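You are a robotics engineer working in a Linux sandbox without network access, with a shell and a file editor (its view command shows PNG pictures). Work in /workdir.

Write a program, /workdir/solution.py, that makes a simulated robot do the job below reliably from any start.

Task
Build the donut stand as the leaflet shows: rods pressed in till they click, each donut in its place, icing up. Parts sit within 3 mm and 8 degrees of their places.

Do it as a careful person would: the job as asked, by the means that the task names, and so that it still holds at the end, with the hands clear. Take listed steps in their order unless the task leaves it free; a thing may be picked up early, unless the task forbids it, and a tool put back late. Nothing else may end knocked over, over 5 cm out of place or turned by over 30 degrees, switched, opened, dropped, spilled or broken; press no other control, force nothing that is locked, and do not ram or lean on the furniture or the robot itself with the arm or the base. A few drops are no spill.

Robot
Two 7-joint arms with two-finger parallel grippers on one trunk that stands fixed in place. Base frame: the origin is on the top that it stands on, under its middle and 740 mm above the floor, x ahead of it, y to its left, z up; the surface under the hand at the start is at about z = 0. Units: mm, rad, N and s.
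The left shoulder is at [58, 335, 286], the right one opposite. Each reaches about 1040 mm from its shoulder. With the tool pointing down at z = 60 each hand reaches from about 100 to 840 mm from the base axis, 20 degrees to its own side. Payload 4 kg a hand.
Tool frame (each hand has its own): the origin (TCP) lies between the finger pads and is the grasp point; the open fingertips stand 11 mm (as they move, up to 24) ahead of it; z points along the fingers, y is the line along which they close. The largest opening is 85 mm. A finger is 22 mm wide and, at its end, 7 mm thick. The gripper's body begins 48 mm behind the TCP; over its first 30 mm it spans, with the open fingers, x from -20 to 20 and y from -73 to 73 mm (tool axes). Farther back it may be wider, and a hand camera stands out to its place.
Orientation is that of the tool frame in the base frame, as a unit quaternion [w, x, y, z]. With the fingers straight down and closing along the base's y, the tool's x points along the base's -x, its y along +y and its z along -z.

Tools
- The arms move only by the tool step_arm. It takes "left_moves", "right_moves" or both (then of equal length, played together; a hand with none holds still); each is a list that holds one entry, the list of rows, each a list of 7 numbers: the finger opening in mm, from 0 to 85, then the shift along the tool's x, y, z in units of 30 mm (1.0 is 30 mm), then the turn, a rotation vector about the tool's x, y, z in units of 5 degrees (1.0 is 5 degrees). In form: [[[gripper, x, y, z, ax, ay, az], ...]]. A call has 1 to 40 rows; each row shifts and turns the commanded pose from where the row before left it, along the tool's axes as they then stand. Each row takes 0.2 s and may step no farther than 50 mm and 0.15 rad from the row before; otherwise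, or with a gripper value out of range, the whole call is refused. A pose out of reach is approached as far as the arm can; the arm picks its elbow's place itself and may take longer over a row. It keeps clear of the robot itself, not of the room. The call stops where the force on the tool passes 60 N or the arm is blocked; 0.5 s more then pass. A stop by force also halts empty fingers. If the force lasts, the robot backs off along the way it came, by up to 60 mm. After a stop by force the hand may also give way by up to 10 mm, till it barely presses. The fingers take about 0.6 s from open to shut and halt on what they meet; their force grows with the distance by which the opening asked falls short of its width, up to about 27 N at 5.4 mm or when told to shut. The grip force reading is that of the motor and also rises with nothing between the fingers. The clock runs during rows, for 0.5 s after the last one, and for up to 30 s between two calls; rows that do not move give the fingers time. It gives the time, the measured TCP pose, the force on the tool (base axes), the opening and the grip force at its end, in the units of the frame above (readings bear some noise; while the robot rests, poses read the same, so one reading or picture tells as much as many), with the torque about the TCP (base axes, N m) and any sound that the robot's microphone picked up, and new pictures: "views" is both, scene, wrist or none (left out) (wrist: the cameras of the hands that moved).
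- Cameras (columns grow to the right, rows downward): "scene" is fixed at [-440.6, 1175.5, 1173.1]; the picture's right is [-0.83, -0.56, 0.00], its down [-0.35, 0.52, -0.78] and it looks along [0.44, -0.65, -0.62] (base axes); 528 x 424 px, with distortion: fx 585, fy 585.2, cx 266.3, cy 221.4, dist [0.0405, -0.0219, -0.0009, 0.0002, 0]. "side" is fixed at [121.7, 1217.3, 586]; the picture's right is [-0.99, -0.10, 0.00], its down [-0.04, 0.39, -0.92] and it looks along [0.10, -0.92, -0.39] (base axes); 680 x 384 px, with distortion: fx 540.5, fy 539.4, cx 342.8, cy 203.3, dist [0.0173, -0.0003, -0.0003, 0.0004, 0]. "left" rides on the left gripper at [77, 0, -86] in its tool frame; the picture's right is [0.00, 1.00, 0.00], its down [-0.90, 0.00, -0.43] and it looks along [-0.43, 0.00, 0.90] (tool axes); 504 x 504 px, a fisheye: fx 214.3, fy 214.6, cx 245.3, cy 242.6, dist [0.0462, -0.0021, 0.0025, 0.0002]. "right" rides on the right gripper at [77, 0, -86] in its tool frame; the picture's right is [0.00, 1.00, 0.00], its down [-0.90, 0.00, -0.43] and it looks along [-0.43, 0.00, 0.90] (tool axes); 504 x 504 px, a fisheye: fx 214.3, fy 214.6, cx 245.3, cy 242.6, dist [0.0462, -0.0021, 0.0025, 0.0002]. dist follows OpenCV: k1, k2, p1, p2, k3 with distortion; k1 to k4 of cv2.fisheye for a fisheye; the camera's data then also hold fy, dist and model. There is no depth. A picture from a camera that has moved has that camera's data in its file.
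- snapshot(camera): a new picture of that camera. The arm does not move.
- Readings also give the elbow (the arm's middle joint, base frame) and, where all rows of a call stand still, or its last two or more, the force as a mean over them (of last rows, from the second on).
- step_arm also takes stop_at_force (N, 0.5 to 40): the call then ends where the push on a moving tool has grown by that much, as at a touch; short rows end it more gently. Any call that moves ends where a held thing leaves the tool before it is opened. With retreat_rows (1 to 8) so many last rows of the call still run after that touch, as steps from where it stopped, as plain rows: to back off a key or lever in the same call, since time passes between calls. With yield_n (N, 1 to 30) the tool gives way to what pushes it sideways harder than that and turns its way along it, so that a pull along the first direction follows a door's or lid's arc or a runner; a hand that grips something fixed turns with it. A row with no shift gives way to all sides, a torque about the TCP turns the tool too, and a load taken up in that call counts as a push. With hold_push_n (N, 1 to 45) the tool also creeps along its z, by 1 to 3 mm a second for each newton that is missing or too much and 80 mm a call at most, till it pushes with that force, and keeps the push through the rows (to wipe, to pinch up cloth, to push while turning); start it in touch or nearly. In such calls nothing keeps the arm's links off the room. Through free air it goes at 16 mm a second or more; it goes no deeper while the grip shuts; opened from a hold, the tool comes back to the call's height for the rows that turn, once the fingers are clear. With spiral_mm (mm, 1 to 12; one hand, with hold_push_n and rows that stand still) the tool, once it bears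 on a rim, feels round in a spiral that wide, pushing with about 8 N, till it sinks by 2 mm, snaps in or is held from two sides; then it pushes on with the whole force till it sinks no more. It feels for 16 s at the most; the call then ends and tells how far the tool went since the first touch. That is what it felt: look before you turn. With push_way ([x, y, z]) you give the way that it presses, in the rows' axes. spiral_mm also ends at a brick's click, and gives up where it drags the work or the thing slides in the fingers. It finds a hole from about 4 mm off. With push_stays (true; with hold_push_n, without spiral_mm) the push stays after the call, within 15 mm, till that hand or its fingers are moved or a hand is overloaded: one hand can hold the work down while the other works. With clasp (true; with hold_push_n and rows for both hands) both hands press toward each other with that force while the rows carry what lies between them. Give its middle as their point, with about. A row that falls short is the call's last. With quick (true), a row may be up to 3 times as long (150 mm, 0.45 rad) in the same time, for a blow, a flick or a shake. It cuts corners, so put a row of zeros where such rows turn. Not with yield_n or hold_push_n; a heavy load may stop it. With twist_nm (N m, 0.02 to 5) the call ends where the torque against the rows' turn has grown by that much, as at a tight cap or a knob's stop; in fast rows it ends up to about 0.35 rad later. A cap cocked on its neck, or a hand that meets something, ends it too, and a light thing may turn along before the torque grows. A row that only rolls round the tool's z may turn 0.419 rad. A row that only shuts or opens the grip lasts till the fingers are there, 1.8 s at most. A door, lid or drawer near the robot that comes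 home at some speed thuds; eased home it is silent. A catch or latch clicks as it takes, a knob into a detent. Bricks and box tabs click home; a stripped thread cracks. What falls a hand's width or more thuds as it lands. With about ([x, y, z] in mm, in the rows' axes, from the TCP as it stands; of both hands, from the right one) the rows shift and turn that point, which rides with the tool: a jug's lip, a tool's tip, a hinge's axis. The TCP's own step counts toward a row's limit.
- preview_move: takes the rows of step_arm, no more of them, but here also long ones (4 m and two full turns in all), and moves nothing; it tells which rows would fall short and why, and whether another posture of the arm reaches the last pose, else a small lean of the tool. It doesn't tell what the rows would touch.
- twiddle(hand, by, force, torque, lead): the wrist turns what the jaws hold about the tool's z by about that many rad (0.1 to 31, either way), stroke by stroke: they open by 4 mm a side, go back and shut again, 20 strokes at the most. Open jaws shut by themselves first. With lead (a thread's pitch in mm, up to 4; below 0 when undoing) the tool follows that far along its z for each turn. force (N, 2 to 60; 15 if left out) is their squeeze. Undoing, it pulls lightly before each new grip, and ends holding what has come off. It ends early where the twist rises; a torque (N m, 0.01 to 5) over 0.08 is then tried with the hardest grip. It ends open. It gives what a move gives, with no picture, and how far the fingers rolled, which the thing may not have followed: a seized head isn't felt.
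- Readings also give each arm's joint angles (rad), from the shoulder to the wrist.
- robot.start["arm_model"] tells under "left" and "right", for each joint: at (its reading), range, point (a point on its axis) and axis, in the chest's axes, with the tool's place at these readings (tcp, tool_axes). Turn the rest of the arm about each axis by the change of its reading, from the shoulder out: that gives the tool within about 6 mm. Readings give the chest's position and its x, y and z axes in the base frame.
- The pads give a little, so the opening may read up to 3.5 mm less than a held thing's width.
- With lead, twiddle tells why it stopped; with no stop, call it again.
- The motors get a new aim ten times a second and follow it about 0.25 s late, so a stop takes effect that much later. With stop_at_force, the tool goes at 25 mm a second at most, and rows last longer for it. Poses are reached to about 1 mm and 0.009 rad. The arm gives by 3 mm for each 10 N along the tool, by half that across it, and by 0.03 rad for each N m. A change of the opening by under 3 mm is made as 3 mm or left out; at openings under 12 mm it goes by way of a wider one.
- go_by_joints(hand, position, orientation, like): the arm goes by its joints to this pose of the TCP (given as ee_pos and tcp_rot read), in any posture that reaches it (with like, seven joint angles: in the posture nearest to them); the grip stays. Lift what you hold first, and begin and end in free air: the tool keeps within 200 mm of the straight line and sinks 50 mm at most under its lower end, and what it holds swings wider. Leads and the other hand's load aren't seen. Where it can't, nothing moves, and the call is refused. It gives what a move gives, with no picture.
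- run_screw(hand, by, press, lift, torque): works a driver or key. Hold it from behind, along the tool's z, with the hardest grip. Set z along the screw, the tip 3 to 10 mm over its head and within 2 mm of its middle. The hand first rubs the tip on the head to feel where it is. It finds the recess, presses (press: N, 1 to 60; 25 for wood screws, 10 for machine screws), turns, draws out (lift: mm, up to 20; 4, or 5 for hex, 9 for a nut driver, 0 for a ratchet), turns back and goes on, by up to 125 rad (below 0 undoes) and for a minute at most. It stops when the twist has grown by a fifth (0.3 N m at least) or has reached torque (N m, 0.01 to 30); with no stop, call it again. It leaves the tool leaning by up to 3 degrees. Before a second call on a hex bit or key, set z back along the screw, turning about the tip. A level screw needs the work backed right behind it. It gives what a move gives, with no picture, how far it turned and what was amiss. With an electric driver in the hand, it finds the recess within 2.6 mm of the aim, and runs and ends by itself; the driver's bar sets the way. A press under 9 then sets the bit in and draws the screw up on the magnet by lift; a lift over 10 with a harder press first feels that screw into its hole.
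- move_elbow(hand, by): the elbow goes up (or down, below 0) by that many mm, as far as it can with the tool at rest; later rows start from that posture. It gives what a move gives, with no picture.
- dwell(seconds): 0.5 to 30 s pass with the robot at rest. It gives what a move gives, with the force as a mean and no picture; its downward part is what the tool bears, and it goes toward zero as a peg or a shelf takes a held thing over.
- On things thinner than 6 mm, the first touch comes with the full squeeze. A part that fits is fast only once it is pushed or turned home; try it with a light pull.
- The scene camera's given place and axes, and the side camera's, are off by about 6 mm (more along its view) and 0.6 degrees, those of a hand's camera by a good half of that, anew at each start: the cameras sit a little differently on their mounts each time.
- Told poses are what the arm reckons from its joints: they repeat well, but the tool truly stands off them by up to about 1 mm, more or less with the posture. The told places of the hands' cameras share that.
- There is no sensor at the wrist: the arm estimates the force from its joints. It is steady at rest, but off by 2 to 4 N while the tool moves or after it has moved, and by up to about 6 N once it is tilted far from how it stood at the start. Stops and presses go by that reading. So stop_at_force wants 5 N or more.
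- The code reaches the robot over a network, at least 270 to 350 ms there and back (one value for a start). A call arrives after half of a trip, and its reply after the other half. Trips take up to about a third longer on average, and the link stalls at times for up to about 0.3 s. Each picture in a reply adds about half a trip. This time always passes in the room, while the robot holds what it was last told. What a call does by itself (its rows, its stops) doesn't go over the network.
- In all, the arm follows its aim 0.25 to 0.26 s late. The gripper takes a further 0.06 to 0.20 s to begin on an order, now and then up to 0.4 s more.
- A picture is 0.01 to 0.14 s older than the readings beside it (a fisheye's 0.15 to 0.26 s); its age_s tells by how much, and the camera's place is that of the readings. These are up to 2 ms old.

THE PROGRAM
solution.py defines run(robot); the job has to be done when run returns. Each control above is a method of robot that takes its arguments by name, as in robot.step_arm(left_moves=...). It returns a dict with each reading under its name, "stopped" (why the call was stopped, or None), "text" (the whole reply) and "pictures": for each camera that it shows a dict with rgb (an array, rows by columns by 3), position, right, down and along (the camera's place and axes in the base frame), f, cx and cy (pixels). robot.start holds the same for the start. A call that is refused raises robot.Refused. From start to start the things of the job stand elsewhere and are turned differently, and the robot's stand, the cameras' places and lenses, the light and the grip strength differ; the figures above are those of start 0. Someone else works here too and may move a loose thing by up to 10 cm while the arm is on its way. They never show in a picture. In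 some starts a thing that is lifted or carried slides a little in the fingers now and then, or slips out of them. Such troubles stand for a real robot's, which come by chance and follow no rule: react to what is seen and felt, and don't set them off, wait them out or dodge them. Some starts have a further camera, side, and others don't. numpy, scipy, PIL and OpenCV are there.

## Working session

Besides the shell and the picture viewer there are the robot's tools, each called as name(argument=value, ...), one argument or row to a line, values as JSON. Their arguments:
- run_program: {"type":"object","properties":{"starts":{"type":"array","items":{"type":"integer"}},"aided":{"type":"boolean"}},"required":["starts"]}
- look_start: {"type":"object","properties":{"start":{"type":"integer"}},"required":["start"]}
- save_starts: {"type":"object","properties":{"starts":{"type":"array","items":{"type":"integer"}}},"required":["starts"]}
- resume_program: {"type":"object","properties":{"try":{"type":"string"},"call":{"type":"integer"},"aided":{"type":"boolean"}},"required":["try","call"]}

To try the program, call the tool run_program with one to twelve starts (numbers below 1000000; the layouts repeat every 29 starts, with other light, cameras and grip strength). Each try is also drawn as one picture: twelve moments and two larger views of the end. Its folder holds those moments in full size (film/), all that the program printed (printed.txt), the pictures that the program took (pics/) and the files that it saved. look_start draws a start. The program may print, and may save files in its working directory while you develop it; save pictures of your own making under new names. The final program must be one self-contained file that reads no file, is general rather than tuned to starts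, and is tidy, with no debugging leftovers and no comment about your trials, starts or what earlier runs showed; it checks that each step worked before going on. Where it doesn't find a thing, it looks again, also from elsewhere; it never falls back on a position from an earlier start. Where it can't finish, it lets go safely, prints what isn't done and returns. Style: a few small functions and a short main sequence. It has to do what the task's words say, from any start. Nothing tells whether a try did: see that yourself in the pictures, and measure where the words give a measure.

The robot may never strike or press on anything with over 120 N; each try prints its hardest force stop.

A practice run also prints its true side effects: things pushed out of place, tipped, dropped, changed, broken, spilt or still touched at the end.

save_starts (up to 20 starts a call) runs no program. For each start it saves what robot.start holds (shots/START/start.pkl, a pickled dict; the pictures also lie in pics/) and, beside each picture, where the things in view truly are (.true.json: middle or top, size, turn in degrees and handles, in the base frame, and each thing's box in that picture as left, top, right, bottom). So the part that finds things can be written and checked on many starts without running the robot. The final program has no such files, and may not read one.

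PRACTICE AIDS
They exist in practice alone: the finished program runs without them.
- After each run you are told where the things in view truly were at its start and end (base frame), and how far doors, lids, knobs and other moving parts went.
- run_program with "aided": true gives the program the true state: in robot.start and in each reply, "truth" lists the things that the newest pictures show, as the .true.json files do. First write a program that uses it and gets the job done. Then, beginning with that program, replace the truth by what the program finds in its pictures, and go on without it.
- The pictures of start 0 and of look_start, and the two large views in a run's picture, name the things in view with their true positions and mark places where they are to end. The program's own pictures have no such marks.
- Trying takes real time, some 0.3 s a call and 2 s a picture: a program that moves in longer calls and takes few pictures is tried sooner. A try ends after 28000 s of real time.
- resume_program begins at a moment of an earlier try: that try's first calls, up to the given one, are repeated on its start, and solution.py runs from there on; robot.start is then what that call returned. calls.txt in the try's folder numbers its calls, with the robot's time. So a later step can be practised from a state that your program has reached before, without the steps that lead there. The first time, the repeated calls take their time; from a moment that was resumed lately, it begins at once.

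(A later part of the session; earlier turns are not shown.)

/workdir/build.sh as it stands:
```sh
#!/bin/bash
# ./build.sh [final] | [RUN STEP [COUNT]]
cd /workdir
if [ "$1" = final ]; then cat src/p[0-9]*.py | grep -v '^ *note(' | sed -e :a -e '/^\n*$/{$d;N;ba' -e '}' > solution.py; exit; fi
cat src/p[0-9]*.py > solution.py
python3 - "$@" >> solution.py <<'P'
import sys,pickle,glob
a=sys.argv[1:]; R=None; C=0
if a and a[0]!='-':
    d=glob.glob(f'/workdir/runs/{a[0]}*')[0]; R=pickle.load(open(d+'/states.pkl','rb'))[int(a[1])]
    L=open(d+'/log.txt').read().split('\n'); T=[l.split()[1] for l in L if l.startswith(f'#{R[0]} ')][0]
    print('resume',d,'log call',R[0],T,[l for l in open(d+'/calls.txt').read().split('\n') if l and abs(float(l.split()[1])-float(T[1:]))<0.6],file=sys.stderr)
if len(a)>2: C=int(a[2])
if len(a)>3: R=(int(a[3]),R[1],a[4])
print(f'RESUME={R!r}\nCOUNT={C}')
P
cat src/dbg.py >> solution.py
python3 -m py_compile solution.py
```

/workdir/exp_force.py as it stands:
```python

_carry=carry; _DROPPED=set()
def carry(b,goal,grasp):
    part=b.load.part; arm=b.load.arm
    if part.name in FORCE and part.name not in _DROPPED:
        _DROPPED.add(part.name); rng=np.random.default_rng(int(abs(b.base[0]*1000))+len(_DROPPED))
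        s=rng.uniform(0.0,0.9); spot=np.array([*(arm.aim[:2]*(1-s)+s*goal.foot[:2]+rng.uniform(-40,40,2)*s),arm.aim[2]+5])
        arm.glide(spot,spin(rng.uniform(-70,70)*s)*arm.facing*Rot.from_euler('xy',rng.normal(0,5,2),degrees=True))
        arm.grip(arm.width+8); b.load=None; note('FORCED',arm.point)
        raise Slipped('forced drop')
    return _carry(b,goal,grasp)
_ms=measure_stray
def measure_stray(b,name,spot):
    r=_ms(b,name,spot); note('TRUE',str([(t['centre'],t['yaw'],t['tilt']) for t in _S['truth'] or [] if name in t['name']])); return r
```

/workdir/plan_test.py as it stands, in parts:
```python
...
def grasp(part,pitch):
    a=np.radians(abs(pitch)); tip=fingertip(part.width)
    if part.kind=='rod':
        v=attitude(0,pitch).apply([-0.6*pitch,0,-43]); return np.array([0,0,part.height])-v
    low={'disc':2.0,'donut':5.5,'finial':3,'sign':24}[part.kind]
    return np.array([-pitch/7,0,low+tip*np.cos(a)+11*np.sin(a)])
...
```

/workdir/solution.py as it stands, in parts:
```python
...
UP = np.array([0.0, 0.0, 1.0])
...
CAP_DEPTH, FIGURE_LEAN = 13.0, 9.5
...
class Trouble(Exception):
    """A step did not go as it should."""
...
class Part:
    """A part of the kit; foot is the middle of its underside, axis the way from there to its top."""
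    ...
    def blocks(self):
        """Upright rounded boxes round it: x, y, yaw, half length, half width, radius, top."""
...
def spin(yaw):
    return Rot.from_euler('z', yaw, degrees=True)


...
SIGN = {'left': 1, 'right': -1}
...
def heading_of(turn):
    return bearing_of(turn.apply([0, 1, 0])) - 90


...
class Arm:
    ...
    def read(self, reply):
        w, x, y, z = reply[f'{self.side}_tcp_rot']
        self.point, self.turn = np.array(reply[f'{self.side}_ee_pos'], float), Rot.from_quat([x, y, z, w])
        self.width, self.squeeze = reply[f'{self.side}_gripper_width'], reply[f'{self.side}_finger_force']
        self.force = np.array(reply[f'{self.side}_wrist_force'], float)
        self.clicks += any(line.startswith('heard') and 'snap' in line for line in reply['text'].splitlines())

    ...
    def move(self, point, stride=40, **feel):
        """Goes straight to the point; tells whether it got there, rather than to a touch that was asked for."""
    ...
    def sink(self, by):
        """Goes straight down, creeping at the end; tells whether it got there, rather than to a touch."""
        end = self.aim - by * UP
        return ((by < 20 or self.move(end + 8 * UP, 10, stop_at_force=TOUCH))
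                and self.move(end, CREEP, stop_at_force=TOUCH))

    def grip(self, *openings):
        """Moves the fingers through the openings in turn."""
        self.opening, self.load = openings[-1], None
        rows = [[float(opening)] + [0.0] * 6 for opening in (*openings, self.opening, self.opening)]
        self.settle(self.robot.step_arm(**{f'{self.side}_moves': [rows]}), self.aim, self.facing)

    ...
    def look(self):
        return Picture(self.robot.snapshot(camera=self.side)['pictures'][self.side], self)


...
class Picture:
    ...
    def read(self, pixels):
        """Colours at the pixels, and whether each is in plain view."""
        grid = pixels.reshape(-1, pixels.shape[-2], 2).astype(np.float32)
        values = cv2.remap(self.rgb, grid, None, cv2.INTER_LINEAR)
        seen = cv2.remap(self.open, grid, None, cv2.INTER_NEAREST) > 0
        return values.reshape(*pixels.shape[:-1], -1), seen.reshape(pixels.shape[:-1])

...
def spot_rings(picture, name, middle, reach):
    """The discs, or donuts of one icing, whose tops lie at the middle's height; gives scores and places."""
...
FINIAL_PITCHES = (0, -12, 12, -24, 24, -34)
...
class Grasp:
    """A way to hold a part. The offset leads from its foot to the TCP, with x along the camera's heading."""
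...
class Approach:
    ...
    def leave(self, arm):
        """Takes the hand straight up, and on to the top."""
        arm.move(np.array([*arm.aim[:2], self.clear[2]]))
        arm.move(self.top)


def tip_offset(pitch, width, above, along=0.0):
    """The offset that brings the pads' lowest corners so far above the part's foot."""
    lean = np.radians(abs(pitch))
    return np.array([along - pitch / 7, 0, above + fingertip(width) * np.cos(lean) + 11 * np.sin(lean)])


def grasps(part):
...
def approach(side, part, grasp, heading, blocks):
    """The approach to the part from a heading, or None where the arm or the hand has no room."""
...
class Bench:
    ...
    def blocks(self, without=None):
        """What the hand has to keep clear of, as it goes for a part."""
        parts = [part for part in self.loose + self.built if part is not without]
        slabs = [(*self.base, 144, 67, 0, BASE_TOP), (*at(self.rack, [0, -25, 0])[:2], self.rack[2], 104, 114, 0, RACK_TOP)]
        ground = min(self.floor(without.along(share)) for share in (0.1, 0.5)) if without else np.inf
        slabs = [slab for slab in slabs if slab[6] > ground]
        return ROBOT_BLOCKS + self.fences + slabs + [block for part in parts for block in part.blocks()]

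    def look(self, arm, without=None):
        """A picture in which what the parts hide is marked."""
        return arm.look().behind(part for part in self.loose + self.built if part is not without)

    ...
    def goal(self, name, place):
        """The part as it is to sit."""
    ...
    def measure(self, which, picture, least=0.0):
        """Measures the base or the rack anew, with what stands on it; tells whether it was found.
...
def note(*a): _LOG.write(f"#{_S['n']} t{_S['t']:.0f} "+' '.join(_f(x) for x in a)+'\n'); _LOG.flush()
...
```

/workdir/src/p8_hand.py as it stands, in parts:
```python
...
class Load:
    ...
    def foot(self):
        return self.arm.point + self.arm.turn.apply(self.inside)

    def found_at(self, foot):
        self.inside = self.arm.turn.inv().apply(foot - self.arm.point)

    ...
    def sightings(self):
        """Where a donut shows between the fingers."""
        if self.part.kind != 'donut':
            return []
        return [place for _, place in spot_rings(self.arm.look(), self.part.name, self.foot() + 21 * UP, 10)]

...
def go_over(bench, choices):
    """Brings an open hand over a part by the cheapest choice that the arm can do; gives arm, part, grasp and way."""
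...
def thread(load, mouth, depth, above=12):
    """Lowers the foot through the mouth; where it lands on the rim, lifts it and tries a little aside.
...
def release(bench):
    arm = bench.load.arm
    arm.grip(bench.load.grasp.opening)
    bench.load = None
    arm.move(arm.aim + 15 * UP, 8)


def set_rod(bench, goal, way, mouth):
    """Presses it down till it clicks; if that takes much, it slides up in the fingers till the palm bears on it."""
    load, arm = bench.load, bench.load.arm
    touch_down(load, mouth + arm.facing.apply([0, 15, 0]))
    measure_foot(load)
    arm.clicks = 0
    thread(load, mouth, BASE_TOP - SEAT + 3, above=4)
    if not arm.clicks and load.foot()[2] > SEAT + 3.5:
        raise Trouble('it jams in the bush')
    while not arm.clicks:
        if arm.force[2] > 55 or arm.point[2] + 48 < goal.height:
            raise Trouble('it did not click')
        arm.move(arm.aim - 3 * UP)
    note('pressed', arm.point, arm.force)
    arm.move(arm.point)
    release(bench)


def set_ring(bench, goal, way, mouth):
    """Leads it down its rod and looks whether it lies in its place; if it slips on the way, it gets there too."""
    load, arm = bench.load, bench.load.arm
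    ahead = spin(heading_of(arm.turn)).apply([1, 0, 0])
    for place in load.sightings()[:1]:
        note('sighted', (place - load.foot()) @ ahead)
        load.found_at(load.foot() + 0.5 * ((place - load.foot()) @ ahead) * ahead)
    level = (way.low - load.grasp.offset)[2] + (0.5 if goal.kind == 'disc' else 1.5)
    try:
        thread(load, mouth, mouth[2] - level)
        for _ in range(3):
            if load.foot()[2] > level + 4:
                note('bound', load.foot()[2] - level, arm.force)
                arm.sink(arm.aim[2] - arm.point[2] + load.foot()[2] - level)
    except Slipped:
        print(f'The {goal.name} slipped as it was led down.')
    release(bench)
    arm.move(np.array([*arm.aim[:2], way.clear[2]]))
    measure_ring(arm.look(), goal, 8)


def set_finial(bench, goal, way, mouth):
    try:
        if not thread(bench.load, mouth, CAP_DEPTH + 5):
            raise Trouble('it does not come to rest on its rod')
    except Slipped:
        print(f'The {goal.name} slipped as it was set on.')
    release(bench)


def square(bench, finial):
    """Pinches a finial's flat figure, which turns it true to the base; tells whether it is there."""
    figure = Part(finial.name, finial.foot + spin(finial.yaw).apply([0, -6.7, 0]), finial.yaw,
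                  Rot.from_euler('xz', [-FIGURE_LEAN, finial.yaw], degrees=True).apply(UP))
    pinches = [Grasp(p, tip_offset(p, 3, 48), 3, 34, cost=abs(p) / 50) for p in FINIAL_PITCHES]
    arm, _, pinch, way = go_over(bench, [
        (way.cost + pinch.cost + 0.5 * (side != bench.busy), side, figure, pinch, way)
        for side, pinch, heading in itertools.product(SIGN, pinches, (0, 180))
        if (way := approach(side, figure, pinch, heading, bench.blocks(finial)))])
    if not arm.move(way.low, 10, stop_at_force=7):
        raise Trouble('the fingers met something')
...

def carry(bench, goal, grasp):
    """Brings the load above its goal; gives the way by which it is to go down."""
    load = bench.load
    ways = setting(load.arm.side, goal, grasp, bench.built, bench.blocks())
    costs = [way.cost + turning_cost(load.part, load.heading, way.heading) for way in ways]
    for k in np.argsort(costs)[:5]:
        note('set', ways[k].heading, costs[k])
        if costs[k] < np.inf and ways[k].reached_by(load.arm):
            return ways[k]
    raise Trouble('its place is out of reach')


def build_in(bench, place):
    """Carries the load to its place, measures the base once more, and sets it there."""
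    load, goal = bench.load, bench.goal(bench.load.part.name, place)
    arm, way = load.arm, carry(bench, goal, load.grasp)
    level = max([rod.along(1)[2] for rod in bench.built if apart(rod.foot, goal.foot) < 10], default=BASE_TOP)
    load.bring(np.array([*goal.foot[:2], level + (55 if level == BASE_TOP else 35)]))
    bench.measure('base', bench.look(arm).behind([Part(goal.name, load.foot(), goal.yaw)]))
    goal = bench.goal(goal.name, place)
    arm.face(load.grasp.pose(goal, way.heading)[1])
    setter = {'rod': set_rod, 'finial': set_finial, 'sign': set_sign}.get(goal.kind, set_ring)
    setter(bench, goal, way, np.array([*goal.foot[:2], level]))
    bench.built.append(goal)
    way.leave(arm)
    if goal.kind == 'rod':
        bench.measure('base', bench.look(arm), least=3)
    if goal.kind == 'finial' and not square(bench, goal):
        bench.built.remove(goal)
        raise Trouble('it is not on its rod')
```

```bash
cd /workdir && cat > /tmp/e1.py <<'E'
from ed import sub
s=open('src/p8_hand.py').read()
a=s.index('def set_ring('); b=s.index('def carry(')
s=s[:a]+'''def set_ring(bench, goal, way, mouth):
    """Leads it down its rod."""
    load, arm = bench.load, bench.load.arm
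    ahead = spin(heading_of(arm.turn)).apply([1, 0, 0])
    for place in load.sightings()[:1]:
        note('sighted', (place - load.foot()) @ ahead)
        load.found_at(load.foot() + 0.5 * ((place - load.foot()) @ ahead) * ahead)
    level = (way.low - load.grasp.offset)[2] + (0.5 if goal.kind == 'disc' else 1.5)
    thread(load, mouth, mouth[2] - level)
    for _ in range(3):
        if load.foot()[2] > level + 4:
            note('bound', load.foot()[2] - level, arm.force)
            arm.sink(arm.aim[2] - arm.point[2] + load.foot()[2] - level)


def set_on(bench, goal, way, mouth):
    """Lowers a finial onto its rod, or the sign into the slot, till it rests."""
    if not thread(bench.load, mouth, mouth[2] - goal.foot[2] + 5):
        raise Trouble('it does not come to rest in its place')


def is_felt(bench, part):
    """Whether a pinch finds the sign, or a finial's flat figure, which it also turns true to the base."""
    flat, pinches = part, grasps(part)
    if part.kind == 'finial':
        flat = Part(part.name, part.foot + spin(part.yaw).apply([0, -6.7, 0]), part.yaw,
                    Rot.from_euler('xz', [-FIGURE_LEAN, part.yaw], degrees=True).apply(UP))
        pinches = [Grasp(p, tip_offset(p, 3, 48), 3, 34, (0, 180), abs(p) / 50) for p in FINIAL_PITCHES]
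    arm, _, pinch, way = go_over(bench, [
        (way.cost + pinch.cost + 0.5 * (side != bench.busy), side, flat, pinch, way)
        for side, pinch in itertools.product(SIGN, pinches) for heading in pinch.headings
        if (way := approach(side, flat, pinch, heading, bench.blocks(part)))])
    if not arm.move(way.low, 10, stop_at_force=7):
        raise Trouble('the fingers met something')
    arm.grip(0)
    note('pinch', arm.width, arm.squeeze, arm.force)
    there = max(0.8, pinch.width - 4) < arm.width < pinch.width + 6
    arm.grip(pinch.opening)
    way.leave(arm)
    return there


'''+s[b:]
a=s.index("    setter = {'rod': set_rod")
s=s[:a]+'''    setter = set_ring if goal.is_ring else set_rod if goal.kind == 'rod' else set_on
    try:
        setter(bench, goal, way, np.array([*goal.foot[:2], level]))
    except Slipped:
        if goal.kind == 'rod':
            raise
        print(f'The {goal.name} slipped as it was set down.')
    release(bench)
    check(bench, goal, arm, way)


def check(bench, part, arm, way):
    """Counts the part as built in, unless it is then not seen or felt in its place. A rod has been heard to click."""
    arm.move(np.array([*arm.aim[:2], way.clear[2]]))
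    bench.built.append(part)
    bench.measure('base', bench.look(arm), least=3)
    seen = part.is_ring and spot_rings(arm.look(), part.name, part.foot + min(part.height, 21) * UP, 8)
    way.leave(arm)
    if not (seen if part.is_ring else part.kind == 'rod' or is_felt(bench, part)):
        bench.built.remove(part)
        raise Trouble('it is not in its place')


'''
s=s.replace('''    note('pressed', arm.point, arm.force)
    arm.move(arm.point)
    release(bench)
''','''    note('pressed', arm.point, arm.force)
    arm.move(arm.point)
''')
open('src/p8_hand.py','w').write(s)
E
python3 /tmp/e1.py; sed -n '/^def build_in/,$p' src/p8_hand.py; grep -n "square" src/*.py | grep -v square_edge; ./build.sh - 0 0 && cat exp_force.py >> solution.py && echo "FORCE=('rose','horseshoe','trophy','sign')" >> solution.py && python3 -m py_compile solution.py
```

```text
def build_in(bench, place):
    """Carries the load to its place, measures the base once more, and sets it there."""
    load, goal = bench.load, bench.goal(bench.load.part.name, place)
    arm, way = load.arm, carry(bench, goal, load.grasp)
    level = max([rod.along(1)[2] for rod in bench.built if apart(rod.foot, goal.foot) < 10], default=BASE_TOP)
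    load.bring(np.array([*goal.foot[:2], level + (55 if level == BASE_TOP else 35)]))
    bench.measure('base', bench.look(arm).behind([Part(goal.name, load.foot(), goal.yaw)]))
    goal = bench.goal(goal.name, place)
    arm.face(load.grasp.pose(goal, way.heading)[1])
    setter = set_ring if goal.is_ring else set_rod if goal.kind == 'rod' else set_on
    try:
        setter(bench, goal, way, np.array([*goal.foot[:2], level]))
    except Slipped:
        if goal.kind == 'rod':
            raise
        print(f'The {goal.name} slipped as it was set down.')
    release(bench)
    check(bench, goal, arm, way)


def check(bench, part, arm, way):
    """Counts the part as built in, unless it is then not seen or felt in its place. A rod has been heard to click."""
    arm.move(np.array([*arm.aim[:2], way.clear[2]]))
    bench.built.append(part)
    bench.measure('base', bench.look(arm), least=3)
    seen = part.is_ring and spot_rings(arm.look(), part.name, part.foot + min(part.height, 21) * UP, 8)
    way.leave(arm)
    if not (seen if part.is_ring else part.kind == 'rod' or is_felt(bench, part)):
        bench.built.remove(part)
        raise Trouble('it is not in its place')


src/p1_model.py:9:from scipy.optimize import least_squares
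src/p5_edges.py:87:        shift = least_squares(lambda s: np.concatenate([*errors(s), 0.5 * s]), (pose - guess) / leeway,
src/p5_edges.py:137:    start = least_squares(errors, start).x
src/p5_edges.py:138:    x = least_squares(errors, start, loss='soft_l1', f_scale=0.5).x
```

```bash
cd /workdir && cat >> exp_force.py <<'E'
_ds=do_step
def do_step(b,name,place):
    try: _ds(b,name,place)
    except Trouble as t: print('GAVE UP',name); note('GAVE UP',name)
_mg=make_good
def make_good(b,name,place):
    if b.setbacks[name]>3: raise Trouble('x')
    return _mg(b,name,place)
import builtins
def print(*a):
    if ': x.' not in str(a[0]): builtins.print(*a)
E
cat > force.sh <<'E'
#!/bin/bash
cd /workdir; ./build.sh - 0 0 && cat exp_force.py >> solution.py && echo "FORCE=$1" >> solution.py && python3 -m py_compile solution.py
E
chmod +x force.sh; ./force.sh "('rose','horseshoe','trophy','sign')"
```

```text
(no output)
```

run_program(
  starts=[110,111,112,113,114],
  aided=true,
)

```text
start 110: the program ran to its end; ended at 2754 s after 1270 calls; force stops 0; side effects: none; picture: runs/049_start110/film.png
truly, at the start (base frame, mm): marble base middle [217.0, 80.0, 12.0], turned 36.0 degrees; oak disc middle [351.0, -174.0, 26.0], turned -103.0 degrees; strawberry ring donut middle [291.0, 455.0, 18.0], turned -136.0 degrees; vanilla ring donut middle [369.0, 445.0, 18.0], turned -89.0 degrees; chocolate ring donut middle [212.0, 464.0, 18.0], turned -42.0 degrees; horseshoe finial middle [282.0, -163.0, 52.0], turned -103.0 degrees; oak disc middle [335.0, -247.0, 26.0], turned -103.0 degrees; chocolate ring donut middle [202.0, 386.0, 18.0], turned 146.0 degrees; strawberry ring donut middle [281.0, 376.0, 18.0], turned -167.0 degrees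; vanilla ring donut middle [359.0, 366.0, 18.0], turned -120.0 degrees; strawberry ring donut middle [271.0, 298.0, 18.0], turned -73.0 degrees; trophy finial middle [266.0, -231.0, 51.0], turned -103.0 degrees; oak disc middle [318.0, -320.0, 26.0], turned -103.0 degrees; vanilla ring donut middle [349.0, 288.0, 18.0], turned 115.0 degrees; chocolate ring donut middle [193.0, 308.0, 18.0], turned 162.0 degrees; rose finial middle [251.0, -300.0, 51.0], turned -103.0 degrees
truly, at the end (base frame, mm): marble base middle [215.0, 82.0, 12.0], turned 37.0 degrees; oak disc middle [282.0, 152.0, 30.0], turned -108.0 degrees; strawberry ring donut middle [204.0, 93.0, 126.0], turned -80.0 degrees; vanilla ring donut middle [204.0, 93.0, 100.0], turned -31.0 degrees; chocolate ring donut middle [128.0, 38.0, 100.0], turned -60.0 degrees; horseshoe finial middle [30.0, -72.0, 8.0], turned 138.0 degrees; oak disc middle [205.0, 95.0, 29.0], turned 12.0 degrees; chocolate ring donut middle [283.0, 150.0, 74.0], turned 144.0 degrees; strawberry ring donut middle [205.0, 93.0, 74.0], turned -111.0 degrees; vanilla ring donut middle [130.0, 37.0, 74.0], turned -85.0 degrees; strawberry ring donut middle [127.0, 37.0, 48.0], turned -36.0 degrees; trophy finial middle [232.0, -245.0, 28.0], turned -7.0 degrees; oak disc middle [129.0, 39.0, 30.0], turned -146.0 degrees; vanilla ring donut middle [283.0, 149.0, 48.0], turned -149.0 degrees; chocolate ring donut middle [205.0, 92.0, 48.0], turned -144.0 degrees; rose finial middle [282.0, 151.0, 126.0], turned 37.0 degrees
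The chocolate (right): it is not where it should be.
The rose (right): forced drop.
The rose (right): its place is out of reach.
Freeing the hand: its place is out of reach.
The rose (right): the left hand did not get to [189. 467.  34.] (out of reach).
The horseshoe (left): forced drop.
The horseshoe (left): the fingers missed it.
The horseshoe (left): the fingers missed it.
The horseshoe (left): the fingers missed it.
GAVE UP horseshoe
The trophy (middle): forced drop.
The trophy (middle): it is not to be seen, or no hand has room at it.
The trophy (middle): it is not to be seen, or no hand has room at it.
The trophy (middle): it is not to be seen, or no hand has room at it.
GAVE UP trophy
The sign (slot): forced drop.
The sign (slot): the fingers missed it.
The sign (slot): it is not to be seen, or no hand has room at it.
The sign (slot): the fingers missed it.
GAVE UP sign
The donut stand is built.

start 111: the program ran to its end; ended at 2142 s after 976 calls; force stops 0; side effects: none; picture: runs/049_start111/film.png
truly, at the start (base frame, mm): marble base middle [224.0, 41.0, 12.0], turned -139.0 degrees; oak disc middle [311.0, -166.0, 26.0], turned -90.0 degrees; strawberry ring donut middle [296.0, 408.0, 18.0], turned -128.0 degrees; vanilla ring donut middle [375.0, 409.0, 18.0], turned -81.0 degrees; chocolate ring donut middle [217.0, 407.0, 18.0], turned -34.0 degrees; horseshoe finial middle [241.0, -172.0, 52.0], turned -90.0 degrees; oak disc middle [312.0, -241.0, 26.0], turned -90.0 degrees; chocolate ring donut middle [218.0, 328.0, 18.0], turned 154.0 degrees; strawberry ring donut middle [297.0, 329.0, 18.0], turned -159.0 degrees; vanilla ring donut middle [376.0, 330.0, 18.0], turned -112.0 degrees; strawberry ring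 donut middle [298.0, 250.0, 18.0], turned -65.0 degrees; trophy finial middle [242.0, -242.0, 51.0], turned -90.0 degrees; oak disc middle [312.0, -316.0, 26.0], turned -90.0 degrees; vanilla ring donut middle [377.0, 251.0, 18.0], turned 123.0 degrees; chocolate ring donut middle [219.0, 249.0, 18.0], turned 170.0 degrees; rose finial middle [242.0, -312.0, 51.0], turned -90.0 degrees
truly, at the end (base frame, mm): marble base middle [224.0, 41.0, 12.0], turned -139.0 degrees; oak disc middle [235.0, 29.0, 29.0], turned -6.0 degrees; strawberry ring donut middle [233.0, 29.0, 126.0], turned 153.0 degrees; vanilla ring donut middle [234.0, 30.0, 100.0], turned -160.0 degrees; chocolate ring donut middle [307.0, 91.0, 100.0], turned 26.0 degrees; horseshoe finial middle [263.0, -114.0, 6.0], turned 109.0 degrees; oak disc middle [164.0, -34.0, 30.0], turned -71.0 degrees; chocolate ring donut middle [163.0, -35.0, 74.0], turned -166.0 degrees; strawberry ring donut middle [235.0, 28.0, 74.0], turned 25.0 degrees; vanilla ring donut middle [306.0, 89.0, 74.0], turned -111.0 degrees; strawberry ring donut middle [306.0, 91.0, 48.0], turned -47.0 degrees; trophy finial middle [210.0, -234.0, 29.0], turned 2.0 degrees; oak disc middle [307.0, 91.0, 30.0], turned 175.0 degrees; vanilla ring donut middle [163.0, -34.0, 48.0], turned -138.0 degrees; chocolate ring donut middle [235.0, 26.0, 48.0], turned -127.0 degrees; rose finial middle [208.0, -78.0, 15.0], turned 163.0 degrees
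The rose (right): forced drop.
The rose (right): it is not to be seen, or no hand has room at it.
The rose (right): it is not to be seen, or no hand has room at it.
The rose (right): it is not to be seen, or no hand has room at it.
GAVE UP rose
The horseshoe (left): forced drop.
The horseshoe (left): it is not to be seen, or no hand has room at it.
The horseshoe (left): it is not to be seen, or no hand has room at it.
The horseshoe (left): it is not to be seen, or no hand has room at it.
GAVE UP horseshoe
The trophy (middle): forced drop.
The trophy (middle): it is not to be seen, or no hand has room at it.
The trophy (middle): it is not to be seen, or no hand has room at it.
The trophy (middle): it is not to be seen, or no hand has room at it.
GAVE UP trophy
The sign (slot): it is not to be seen, or no hand has room at it.
The sign (slot): no hand gets above it.
The sign (slot): no hand gets above it.
The sign (slot): it is not to be seen, or no hand has room at it.
GAVE UP sign
The donut stand is built.

start 112: the program ran to its end; ended at 2382 s after 1146 calls; force stops 0; side effects: none; picture: runs/049_start112/film.png
truly, at the start (base frame, mm): marble base middle [350.0, 35.0, 12.0], turned 104.0 degrees; oak disc middle [293.0, -193.0, 26.0], turned -89.0 degrees; strawberry ring donut middle [304.0, 415.0, 18.0], turned -130.0 degrees; vanilla ring donut middle [383.0, 415.0, 18.0], turned -83.0 degrees; chocolate ring donut middle [225.0, 416.0, 18.0], turned -36.0 degrees; horseshoe finial middle [223.0, -199.0, 52.0], turned -89.0 degrees; oak disc middle [294.0, -268.0, 26.0], turned -89.0 degrees; chocolate ring donut middle [224.0, 337.0, 18.0], turned 152.0 degrees; strawberry ring donut middle [303.0, 336.0, 18.0], turned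 -161.0 degrees; vanilla ring donut middle [382.0, 336.0, 18.0], turned -114.0 degrees; strawberry ring donut middle [303.0, 257.0, 18.0], turned -67.0 degrees; trophy finial middle [224.0, -269.0, 51.0], turned -89.0 degrees; oak disc middle [295.0, -343.0, 26.0], turned -89.0 degrees; vanilla ring donut middle [382.0, 257.0, 18.0], turned 121.0 degrees; chocolate ring donut middle [224.0, 258.0, 18.0], turned 168.0 degrees; rose finial middle [225.0, -339.0, 51.0], turned -89.0 degrees
truly, at the end (base frame, mm): marble base middle [350.0, 35.0, 12.0], turned 103.0 degrees; oak disc middle [335.0, 32.0, 29.0], turned 179.0 degrees; strawberry ring donut middle [335.0, 34.0, 126.0], turned 91.0 degrees; vanilla ring donut middle [334.0, 33.0, 100.0], turned -141.0 degrees; chocolate ring donut middle [356.0, -61.0, 100.0], turned -35.0 degrees; horseshoe finial middle [357.0, -61.0, 153.0], turned 103.0 degrees; oak disc middle [313.0, 124.0, 30.0], turned 93.0 degrees; chocolate ring donut middle [335.0, 34.0, 48.0], turned -161.0 degrees; strawberry ring donut middle [357.0, -61.0, 48.0], turned -176.0 degrees; vanilla ring donut middle [314.0, 124.0, 48.0], turned 152.0 degrees; strawberry ring donut middle [334.0, 33.0, 74.0], turned 135.0 degrees; trophy finial middle [335.0, 31.0, 178.0], turned 103.0 degrees; oak disc middle [356.0, -61.0, 30.0], turned -162.0 degrees; vanilla ring donut middle [358.0, -62.0, 74.0], turned -93.0 degrees; chocolate ring donut middle [312.0, 125.0, 74.0], turned -9.0 degrees; rose finial middle [313.0, 124.0, 126.0], turned 103.0 degrees
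The rose (right): forced drop.
The horseshoe (left): forced drop.
The trophy (middle): forced drop.
The sign (slot): forced drop.
The sign (slot): it is not to be seen, or no hand has room at it.
The sign (slot): it is not to be seen, or no hand has room at it.
The sign (slot): it is not to be seen, or no hand has room at it.
GAVE UP sign
The donut stand is built.

start 113: the program ran to its end; ended at 2299 s after 1110 calls; force stops 0; side effects: none; picture: runs/049_start113/film.png
truly, at the start (base frame, mm): marble base middle [252.0, 57.0, 12.0], turned 152.0 degrees; oak disc middle [356.0, -210.0, 26.0], turned -104.0 degrees; strawberry ring donut middle [320.0, 414.0, 18.0], turned -129.0 degrees; vanilla ring donut middle [399.0, 414.0, 18.0], turned -82.0 degrees; chocolate ring donut middle [241.0, 414.0, 18.0], turned -35.0 degrees; horseshoe finial middle [287.0, -198.0, 52.0], turned -104.0 degrees; oak disc middle [338.0, -283.0, 26.0], turned -104.0 degrees; chocolate ring donut middle [241.0, 335.0, 18.0], turned 153.0 degrees; strawberry ring donut middle [320.0, 335.0, 18.0], turned -160.0 degrees; vanilla ring donut middle [399.0, 335.0, 18.0], turned -113.0 degrees; strawberry ring donut middle [320.0, 256.0, 18.0], turned -66.0 degrees; trophy finial middle [270.0, -265.0, 51.0], turned -104.0 degrees; oak disc middle [319.0, -355.0, 26.0], turned -104.0 degrees; vanilla ring donut middle [399.0, 256.0, 18.0], turned 122.0 degrees; chocolate ring donut middle [241.0, 256.0, 18.0], turned 169.0 degrees; rose finial middle [252.0, -334.0, 51.0], turned -104.0 degrees
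truly, at the end (base frame, mm): marble base middle [252.0, 57.0, 12.0], turned 152.0 degrees; oak disc middle [161.0, 87.0, 30.0], turned 87.0 degrees; strawberry ring donut middle [242.0, 45.0, 126.0], turned -113.0 degrees; vanilla ring donut middle [245.0, 44.0, 100.0], turned -111.0 degrees; chocolate ring donut middle [331.0, -1.0, 100.0], turned 16.0 degrees; horseshoe finial middle [329.0, -1.0, 153.0], turned 152.0 degrees; oak disc middle [245.0, 43.0, 29.0], turned -151.0 degrees; chocolate ring donut middle [161.0, 88.0, 74.0], turned -132.0 degrees; strawberry ring donut middle [245.0, 44.0, 74.0], turned 14.0 degrees; vanilla ring donut middle [329.0, -2.0, 74.0], turned 18.0 degrees; strawberry ring donut middle [328.0, -1.0, 48.0], turned -75.0 degrees; trophy finial middle [245.0, 43.0, 178.0], turned 152.0 degrees; oak disc middle [329.0, -1.0, 30.0], turned -172.0 degrees; vanilla ring donut middle [161.0, 87.0, 48.0], turned -87.0 degrees; chocolate ring donut middle [245.0, 44.0, 48.0], turned 24.0 degrees; rose finial middle [47.0, 61.0, 8.0], turned -112.0 degrees
The rose (right): forced drop.
The rose (right): it is not to be seen, or no hand has room at it.
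The rose (right): no hand gets above it.
The rose (right): no hand gets above it.
GAVE UP rose
The horseshoe (left): forced drop.
The trophy (middle): forced drop.
The sign (slot): forced drop.
The sign (slot): the fingers missed it.
The sign (slot): the fingers missed it.
The sign (slot): the fingers missed it.
GAVE UP sign
The donut stand is built.

start 114: the program ran to its end; ended at 2291 s after 1100 calls; force stops 0; side effects: none; picture: runs/049_start114/film.png
truly, at the start (base frame, mm): marble base middle [281.0, 32.0, 12.0], turned -19.0 degrees; oak disc middle [302.0, -189.0, 26.0], turned -86.0 degrees; strawberry ring donut middle [293.0, 407.0, 18.0], turned -135.0 degrees; vanilla ring donut middle [371.0, 399.0, 18.0], turned -88.0 degrees; chocolate ring donut middle [214.0, 414.0, 18.0], turned -41.0 degrees; horseshoe finial middle [233.0, -199.0, 52.0], turned -86.0 degrees; oak disc middle [307.0, -264.0, 26.0], turned -86.0 degrees; chocolate ring donut middle [206.0, 336.0, 18.0], turned 147.0 degrees; strawberry ring donut middle [285.0, 328.0, 18.0], turned -166.0 degrees; vanilla ring donut middle [364.0, 320.0, 18.0], turned -119.0 degrees; strawberry ring donut middle [277.0, 249.0, 18.0], turned -72.0 degrees; trophy finial middle [237.0, -269.0, 51.0], turned -86.0 degrees; oak disc middle [312.0, -339.0, 26.0], turned -86.0 degrees; vanilla ring donut middle [356.0, 242.0, 18.0], turned 116.0 degrees; chocolate ring donut middle [199.0, 257.0, 18.0], turned 163.0 degrees; rose finial middle [242.0, -339.0, 51.0], turned -86.0 degrees
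truly, at the end (base frame, mm): marble base middle [281.0, 32.0, 12.0], turned -19.0 degrees; oak disc middle [285.0, 47.0, 29.0], turned -177.0 degrees; strawberry ring donut middle [287.0, 48.0, 126.0], turned -37.0 degrees; vanilla ring donut middle [288.0, 49.0, 100.0], turned -60.0 degrees; chocolate ring donut middle [196.0, 78.0, 100.0], turned -141.0 degrees; horseshoe finial middle [196.0, 78.0, 153.0], turned -19.0 degrees; oak disc middle [376.0, 16.0, 30.0], turned -142.0 degrees; chocolate ring donut middle [377.0, 17.0, 74.0], turned -98.0 degrees; strawberry ring donut middle [284.0, 47.0, 74.0], turned -164.0 degrees; vanilla ring donut middle [196.0, 79.0, 74.0], turned 101.0 degrees; strawberry ring donut middle [196.0, 80.0, 48.0], turned 126.0 degrees; trophy finial middle [286.0, 47.0, 178.0], turned -20.0 degrees; oak disc middle [196.0, 79.0, 30.0], turned 15.0 degrees; vanilla ring donut middle [374.0, 18.0, 48.0], turned 128.0 degrees; chocolate ring donut middle [285.0, 49.0, 48.0], turned -16.0 degrees; rose finial middle [334.0, 24.0, 34.0], turned 16.0 degrees
The rose (right): forced drop.
The rose (right): the fingers missed it.
The rose (right): it is not to be seen, or no hand has room at it.
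The rose (right): it is not to be seen, or no hand has room at it.
GAVE UP rose
The horseshoe (left): forced drop.
The trophy (middle): forced drop.
The sign (slot): forced drop.
The sign (slot): it is not to be seen, or no hand has room at it.
The sign (slot): it is not to be seen, or no hand has room at it.
The sign (slot): it is not to be seen, or no hand has room at it.
GAVE UP sign
The donut stand is built.
```

```bash
cd /workdir; cp src/p9_main.py /tmp/; for s in 110 111 112 113 114; do echo "== $s"; grep "TROUBLE\|stray\|TRUE\|FORCED\| take \(rose\|hors\|trop\|sign\)\| grip " runs/049_start$s/log.txt | awk '/FORCED/{f=1} f' | grep -v "TROUBLE x\|forced drop" | sed -E 's/ t[0-9]+//; s/\.[0-9]0?([] ,)])/\1/g; s/it is not to be seen, or no hand has room at it/NOROOM/' | awk '/TRUE/{if($0~p"$"&&p!="")next; x=$0; sub(/^#[0-9]+ /,"",x); if(x==last)next; last=x} 1' | cut -c1-110; done | head -190
```

```text
== 110
#674 FORCED [259 -107 253]
#696 stray rose 1 [298.77 -64.91 12.43] [-0.05 -0.99 -0.11] 177.51
#696 TRUE [([297, -86, 10], 176, 95)]
#696 take rose left 125 23 0 0.52
#710 grip 22 40 [0.25 -0 0.46]
#723 TROUBLE its place is out of reach
#724 TROUBLE again its place is out of reach
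#749 stray rose 1.18 [409.66 282.72 12.88] [-1 -0.05 -0.03] 92.92
#749 TRUE [([391, 282, 11], 92, 90)]
#749 take rose right 55 23 0 0.89
#763 grip 22 40 [0 0 -0]
#787 stray rose 0.39 [279.26 374.44 15.66] [-0.86 -0.45 0.24] -177.67
#787 TRUE [([280, 376, 36], 35, 0)]
#787 take rose right 70 23 0 1.07
#801 grip 22 41 [0.08 0 0.69]
#825 stray rose 0.92 [268.01 359.35 26.19] [0.74 -0.54 -0.41] 54.02
#825 TRUE [([283, 350, 13], 53, 101)]
#825 take rose left 70 23 0 0.51
#838 grip 19 41 [0 -0.23 2]
#863 stray rose 0.44 [188.52 466.49 16.82] [0.17 0.08 0.98] -141.50
#863 TRUE [([190, 468, 36], -146, 0)]
#863 take rose left -12 23 180 0.96
#872 TROUBLE the left hand did not get to [189. 467.  34.] (out of reach)
#894 stray rose 0.42 [188.97 467.32 19.02] [0.11 -0.01 0.99] -150.12
#894 take rose left -24 23 180 0.71
#905 grip 22 40 [-1.34 -0.43 0.72]
#923 take rose left 0 3 180 0.48
#932 take horseshoe left 0 23 180 0.53
#944 grip 22 41 [-0.03 0.24 -0.14]
#950 FORCED [164 -57 252]
#959 take horseshoe left 0 23 180 0.53
#971 grip 7 41 [0.16 -0.04 -0.14]
#972 TROUBLE the fingers missed it
#982 take horseshoe left 0 23 180 0.53
#994 grip 7 41 [-0.58 0.14 -0.34]
#995 TROUBLE the fingers missed it
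#1005 take horseshoe left 0 23 180 0.53
#1017 grip 7 40 [-0.13 0.44 -0.04]
#1018 TROUBLE the fingers missed it
#1024 take trophy left 0 23 180 0.57
#1036 grip 22 41 [0.21 0.06 0.26]
#1042 FORCED [256 -198 252]
#1064 stray trophy 1.06 [237.05 -225.16 33] [-0.42 -0.91 0.02] -25.86
#1064 TRUE [([228, -245, 32], -27, 90)]
#1064 TROUBLE NOROOM
#1085 stray trophy 1.02 [237.54 -225.35 31.92] [-0.44 -0 0.03] -27.05
#1085 TROUBLE NOROOM
#1106 stray trophy 1.03 [237.53 -225.57 30.86] [-0 -0.91 -0.08] -24.26
#1106 TROUBLE NOROOM
#1111 take sign left 30 72 90 1.82
#1124 grip 70 40 [0.25 0.14 0.88]
#1130 FORCED [237 -68 269]
#1152 stray sign 0.74 [196.71 -66.52 4.36] [0.84 -0.52 -0.12] 57.90
#1152 TRUE []
#1152 take sign left 70 72 0 1.00
#1166 grip 70 40 [-0.09 0.15 0.43]
#1191 stray sign 0.34 [191 461.55 16.57] [0.95 0.26 -0.15] 129.93
#1191 take sign left 45 72 0 0.80
#1204 grip 5 39 [-0.47 0.14 0.58]
#1205 TROUBLE the fingers missed it
#1227 stray sign 0.36 [208.33 487.43 -3] [-0 -0.98 -0.17] -4.78
#1227 TROUBLE NOROOM
#1248 stray sign 0 [339.81 472.11 8.73] [-0.09 -0.99 0.06] -5.36
#1248 take sign right 45 72 0 0.64
#1262 grip 0 31 [0.78 1.05 4.27]
#1263 TROUBLE the fingers missed it
== 111
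#632 FORCED [218 -177 254]
#653 stray rose 0.96 [199.73 -98 12.73] [0.36 0.93 0] 164.35
#653 TRUE [([208, -79, 15], 166, 84)]
#653 TROUBLE NOROOM
#673 stray rose 0.96 [199.87 -98.98 12.78] [0 0.91 0.12] -17.28
#673 TROUBLE NOROOM
#693 stray rose 0.94 [199.67 -98.71 13.53] [0.36 0.92 0.13] 166.36
#693 TROUBLE NOROOM
#698 take horseshoe right 12 23 0 0.52
#718 grip 22 33 [0.38 0.52 0.09]
#724 FORCED [246 -140 254]
#745 stray horseshoe 0.57 [242.38 -120.62 11] [0.97 0.23 -0.11] 100.22
#745 TRUE [([263, -114, 6], 109, 107)]
#745 TROUBLE NOROOM
#766 stray horseshoe 0.59 [242.69 -120.62 12.07] [0.96 0.25 -0.08] 103.30
#766 TROUBLE NOROOM
#787 stray horseshoe 0.64 [242 -120.68 11.95] [0.97 0.23 -0.11] 101.33
#787 TROUBLE NOROOM
#792 take trophy left 0 23 180 0.57
#805 grip 22 33 [0 0.18 0.06]
#811 FORCED [227 -172 252]
#833 stray trophy 1.02 [210.06 -213.77 32.56] [0.05 -0.99 -0.11] 6.07
#833 TRUE [([210, -234, 29], 2, 96)]
#833 TROUBLE NOROOM
#854 stray trophy 1.02 [209.52 -213.85 32.04] [0.05 -0.99 -0.12] 6.63
#854 TROUBLE NOROOM
#875 stray trophy 1.01 [209.48 -213.41 31.77] [-0.01 -0.99 -0] 0.38
#875 TROUBLE NOROOM
#880 TROUBLE NOROOM
#914 TROUBLE no hand gets above it
#949 TROUBLE no hand gets above it
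#970 stray sign 0 [189.13 -244.66 38.18] [0.04 0.02 -1] 89.80
#970 TRUE []
#970 TROUBLE NOROOM
== 112
#644 FORCED [273 -159 255]
#664 stray rose 0.78 [208.34 -104.72 4.48] [-1 0.01 0.08] 92.46
#664 TRUE [([190, -101, 10], 86, 95)]
#664 take rose left 45 23 0 1.04
#678 grip 22 37 [-0 -0 -0]
#701 stray rose 0.45 [229.88 259.58 11.59] [0.12 0.14 0.98] 138.68
#701 TRUE [([229, 260, 36], 122, 0)]
#701 take rose right 0 23 0 0.59
#713 grip 22 37 [-0.18 -0.18 -1.14]
#731 take rose right 0 3 180 0.46
#740 take horseshoe left 0 23 180 0.55
#753 grip 22 37 [-0.25 0.52 0.26]
#759 FORCED [242 -175 252]
#794 stray horseshoe 0.69 [210.77 -221.88 33.35] [0.63 0.77 -0.08] -49.96
#794 TRUE [([198, -240, 31], -32, 90)]
#794 take horseshoe left 45 23 0 1.66
#807 grip 22 38 [-0 0 -0]
#830 stray horseshoe 0.91 [215.27 249.65 17.39] [0.56 0.83 -0.06] 146.45
#830 TRUE [([227, 268, 13], 149, 101)]
#830 take horseshoe left 45 23 0 0.50
#843 grip 22 37 [-0 0 -0]
#869 stray horseshoe 0.44 [225 259 19.64] [0.12 0.06 0.99] -58.43
#869 TRUE [([229, 261, 37], -56, 0)]
#869 take horseshoe right 0 23 180 0.66
#881 grip 22 37 [0 -0 1.06]
#899 take horseshoe right 0 3 0 0.46
#908 take trophy left 0 23 -12 0.80
#921 grip 22 38 [-0.46 0.18 -0.14]
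#927 FORCED [237 -189 278]
#948 stray trophy 1.07 [262.62 -129.18 12.34] [0.88 0.46 -0.11] -62.25
#948 TRUE [([280, -121, 10], -58, 96)]
#948 take trophy left 90 23 0 1.22
#962 grip 22 38 [0 -0 0]
#985 stray trophy 1.34 [273.09 368.99 19.51] [0 0.77 -0.18] -37.17
#985 TRUE [([286, 387, 15], -39, 96)]
#985 take trophy left 55 23 0 1.04
#998 grip 22 38 [-0 -0 0]
#1024 stray trophy 0.42 [227.56 258.04 13.41] [-0.02 0.02 1] 127.62
#1024 TRUE [([228, 259, 36], 128, 0)]
#1024 take trophy right 0 23 0 0.63
#1036 grip 22 37 [0.24 0.26 0.26]
#1054 take trophy right 0 3 180 0.46
#1063 take sign right 26 6 0 0.94
#1075 grip 6 36 [0 -0.24 0.01]
#1081 FORCED [276 -121 328]
#1100 stray sign 0.71 [266.09 3.26 15.72] [-0.43 -0.89 -0.16] 150.79
#1100 TRUE []
#1100 TROUBLE NOROOM
#1120 stray sign 0.73 [266.41 3 15.91] [-0.46 -0.89 -0.04] -28.42
#1120 TROUBLE NOROOM
#1140 stray sign 0.73 [266.99 4.09 17.96] [-0.46 -0.88 -0.07] 150.74
#1140 TROUBLE NOROOM
== 113
#645 FORCED [140 48 252]
#666 stray rose 0.63 [63.09 53.89 13.34] [-0.89 0.42 -0.16] 62.87
#666 TRUE [([47, 61, 8], -112, 101)]
#666 TROUBLE NOROOM
#700 TROUBLE no hand gets above it
#733 TROUBLE no hand gets above it
#738 take horseshoe right 12 23 0 0.51
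#750 grip 22 36 [-0.23 -0.41 -0.21]
#756 FORCED [324 -64 254]
#777 stray horseshoe 1.42 [356.17 -131.43 12.94] [0.55 -0.82 -0.14] -145.88
#777 TRUE [([368, -148, 10], -147, 95)]
#777 take horseshoe right 55 23 0 1.25
#790 grip 23 36 [-0 0 0]
#815 stray horseshoe 0.43 [242.33 407.62 18.09] [-0.08 0.17 0.98] 50.38
#815 TRUE [([242, 411, 37], 51, 0)]
#815 take horseshoe left -12 23 0 0.82
#826 grip 22 37 [0.28 0.36 0.39]
#847 take horseshoe left 0 3 0 0.46
#856 take trophy left 0 23 180 0.57
#868 grip 22 36 [-0.06 -0.05 -0.84]
#874 FORCED [261 -102 278]
#896 stray trophy 1.09 [319.24 -94 11.59] [0.98 -0.17 -0.11] -100.21
#896 TRUE [([338, -98, 8], 77, 101)]
#896 take trophy right 70 23 0 1.42
#909 grip 22 37 [0 -0 -0]
#939 stray trophy 0.37 [244.69 420.76 12.92] [0.05 -0.01 1] -127.01
#939 TRUE [([246, 421, 36], -128, 0)]
#939 take trophy left -12 23 180 0.93
#950 grip 22 37 [0.38 0.27 -0.41]
#968 take trophy left 0 3 0 0.46
#977 take sign left 14 6 0 0.41
#989 grip 5 34 [0.26 -0.39 -1.13]
#995 FORCED [266 -65 327]
#1017 stray sign 0.54 [266.89 -51.41 9] [0.46 0.87 0.18] -30.92
```

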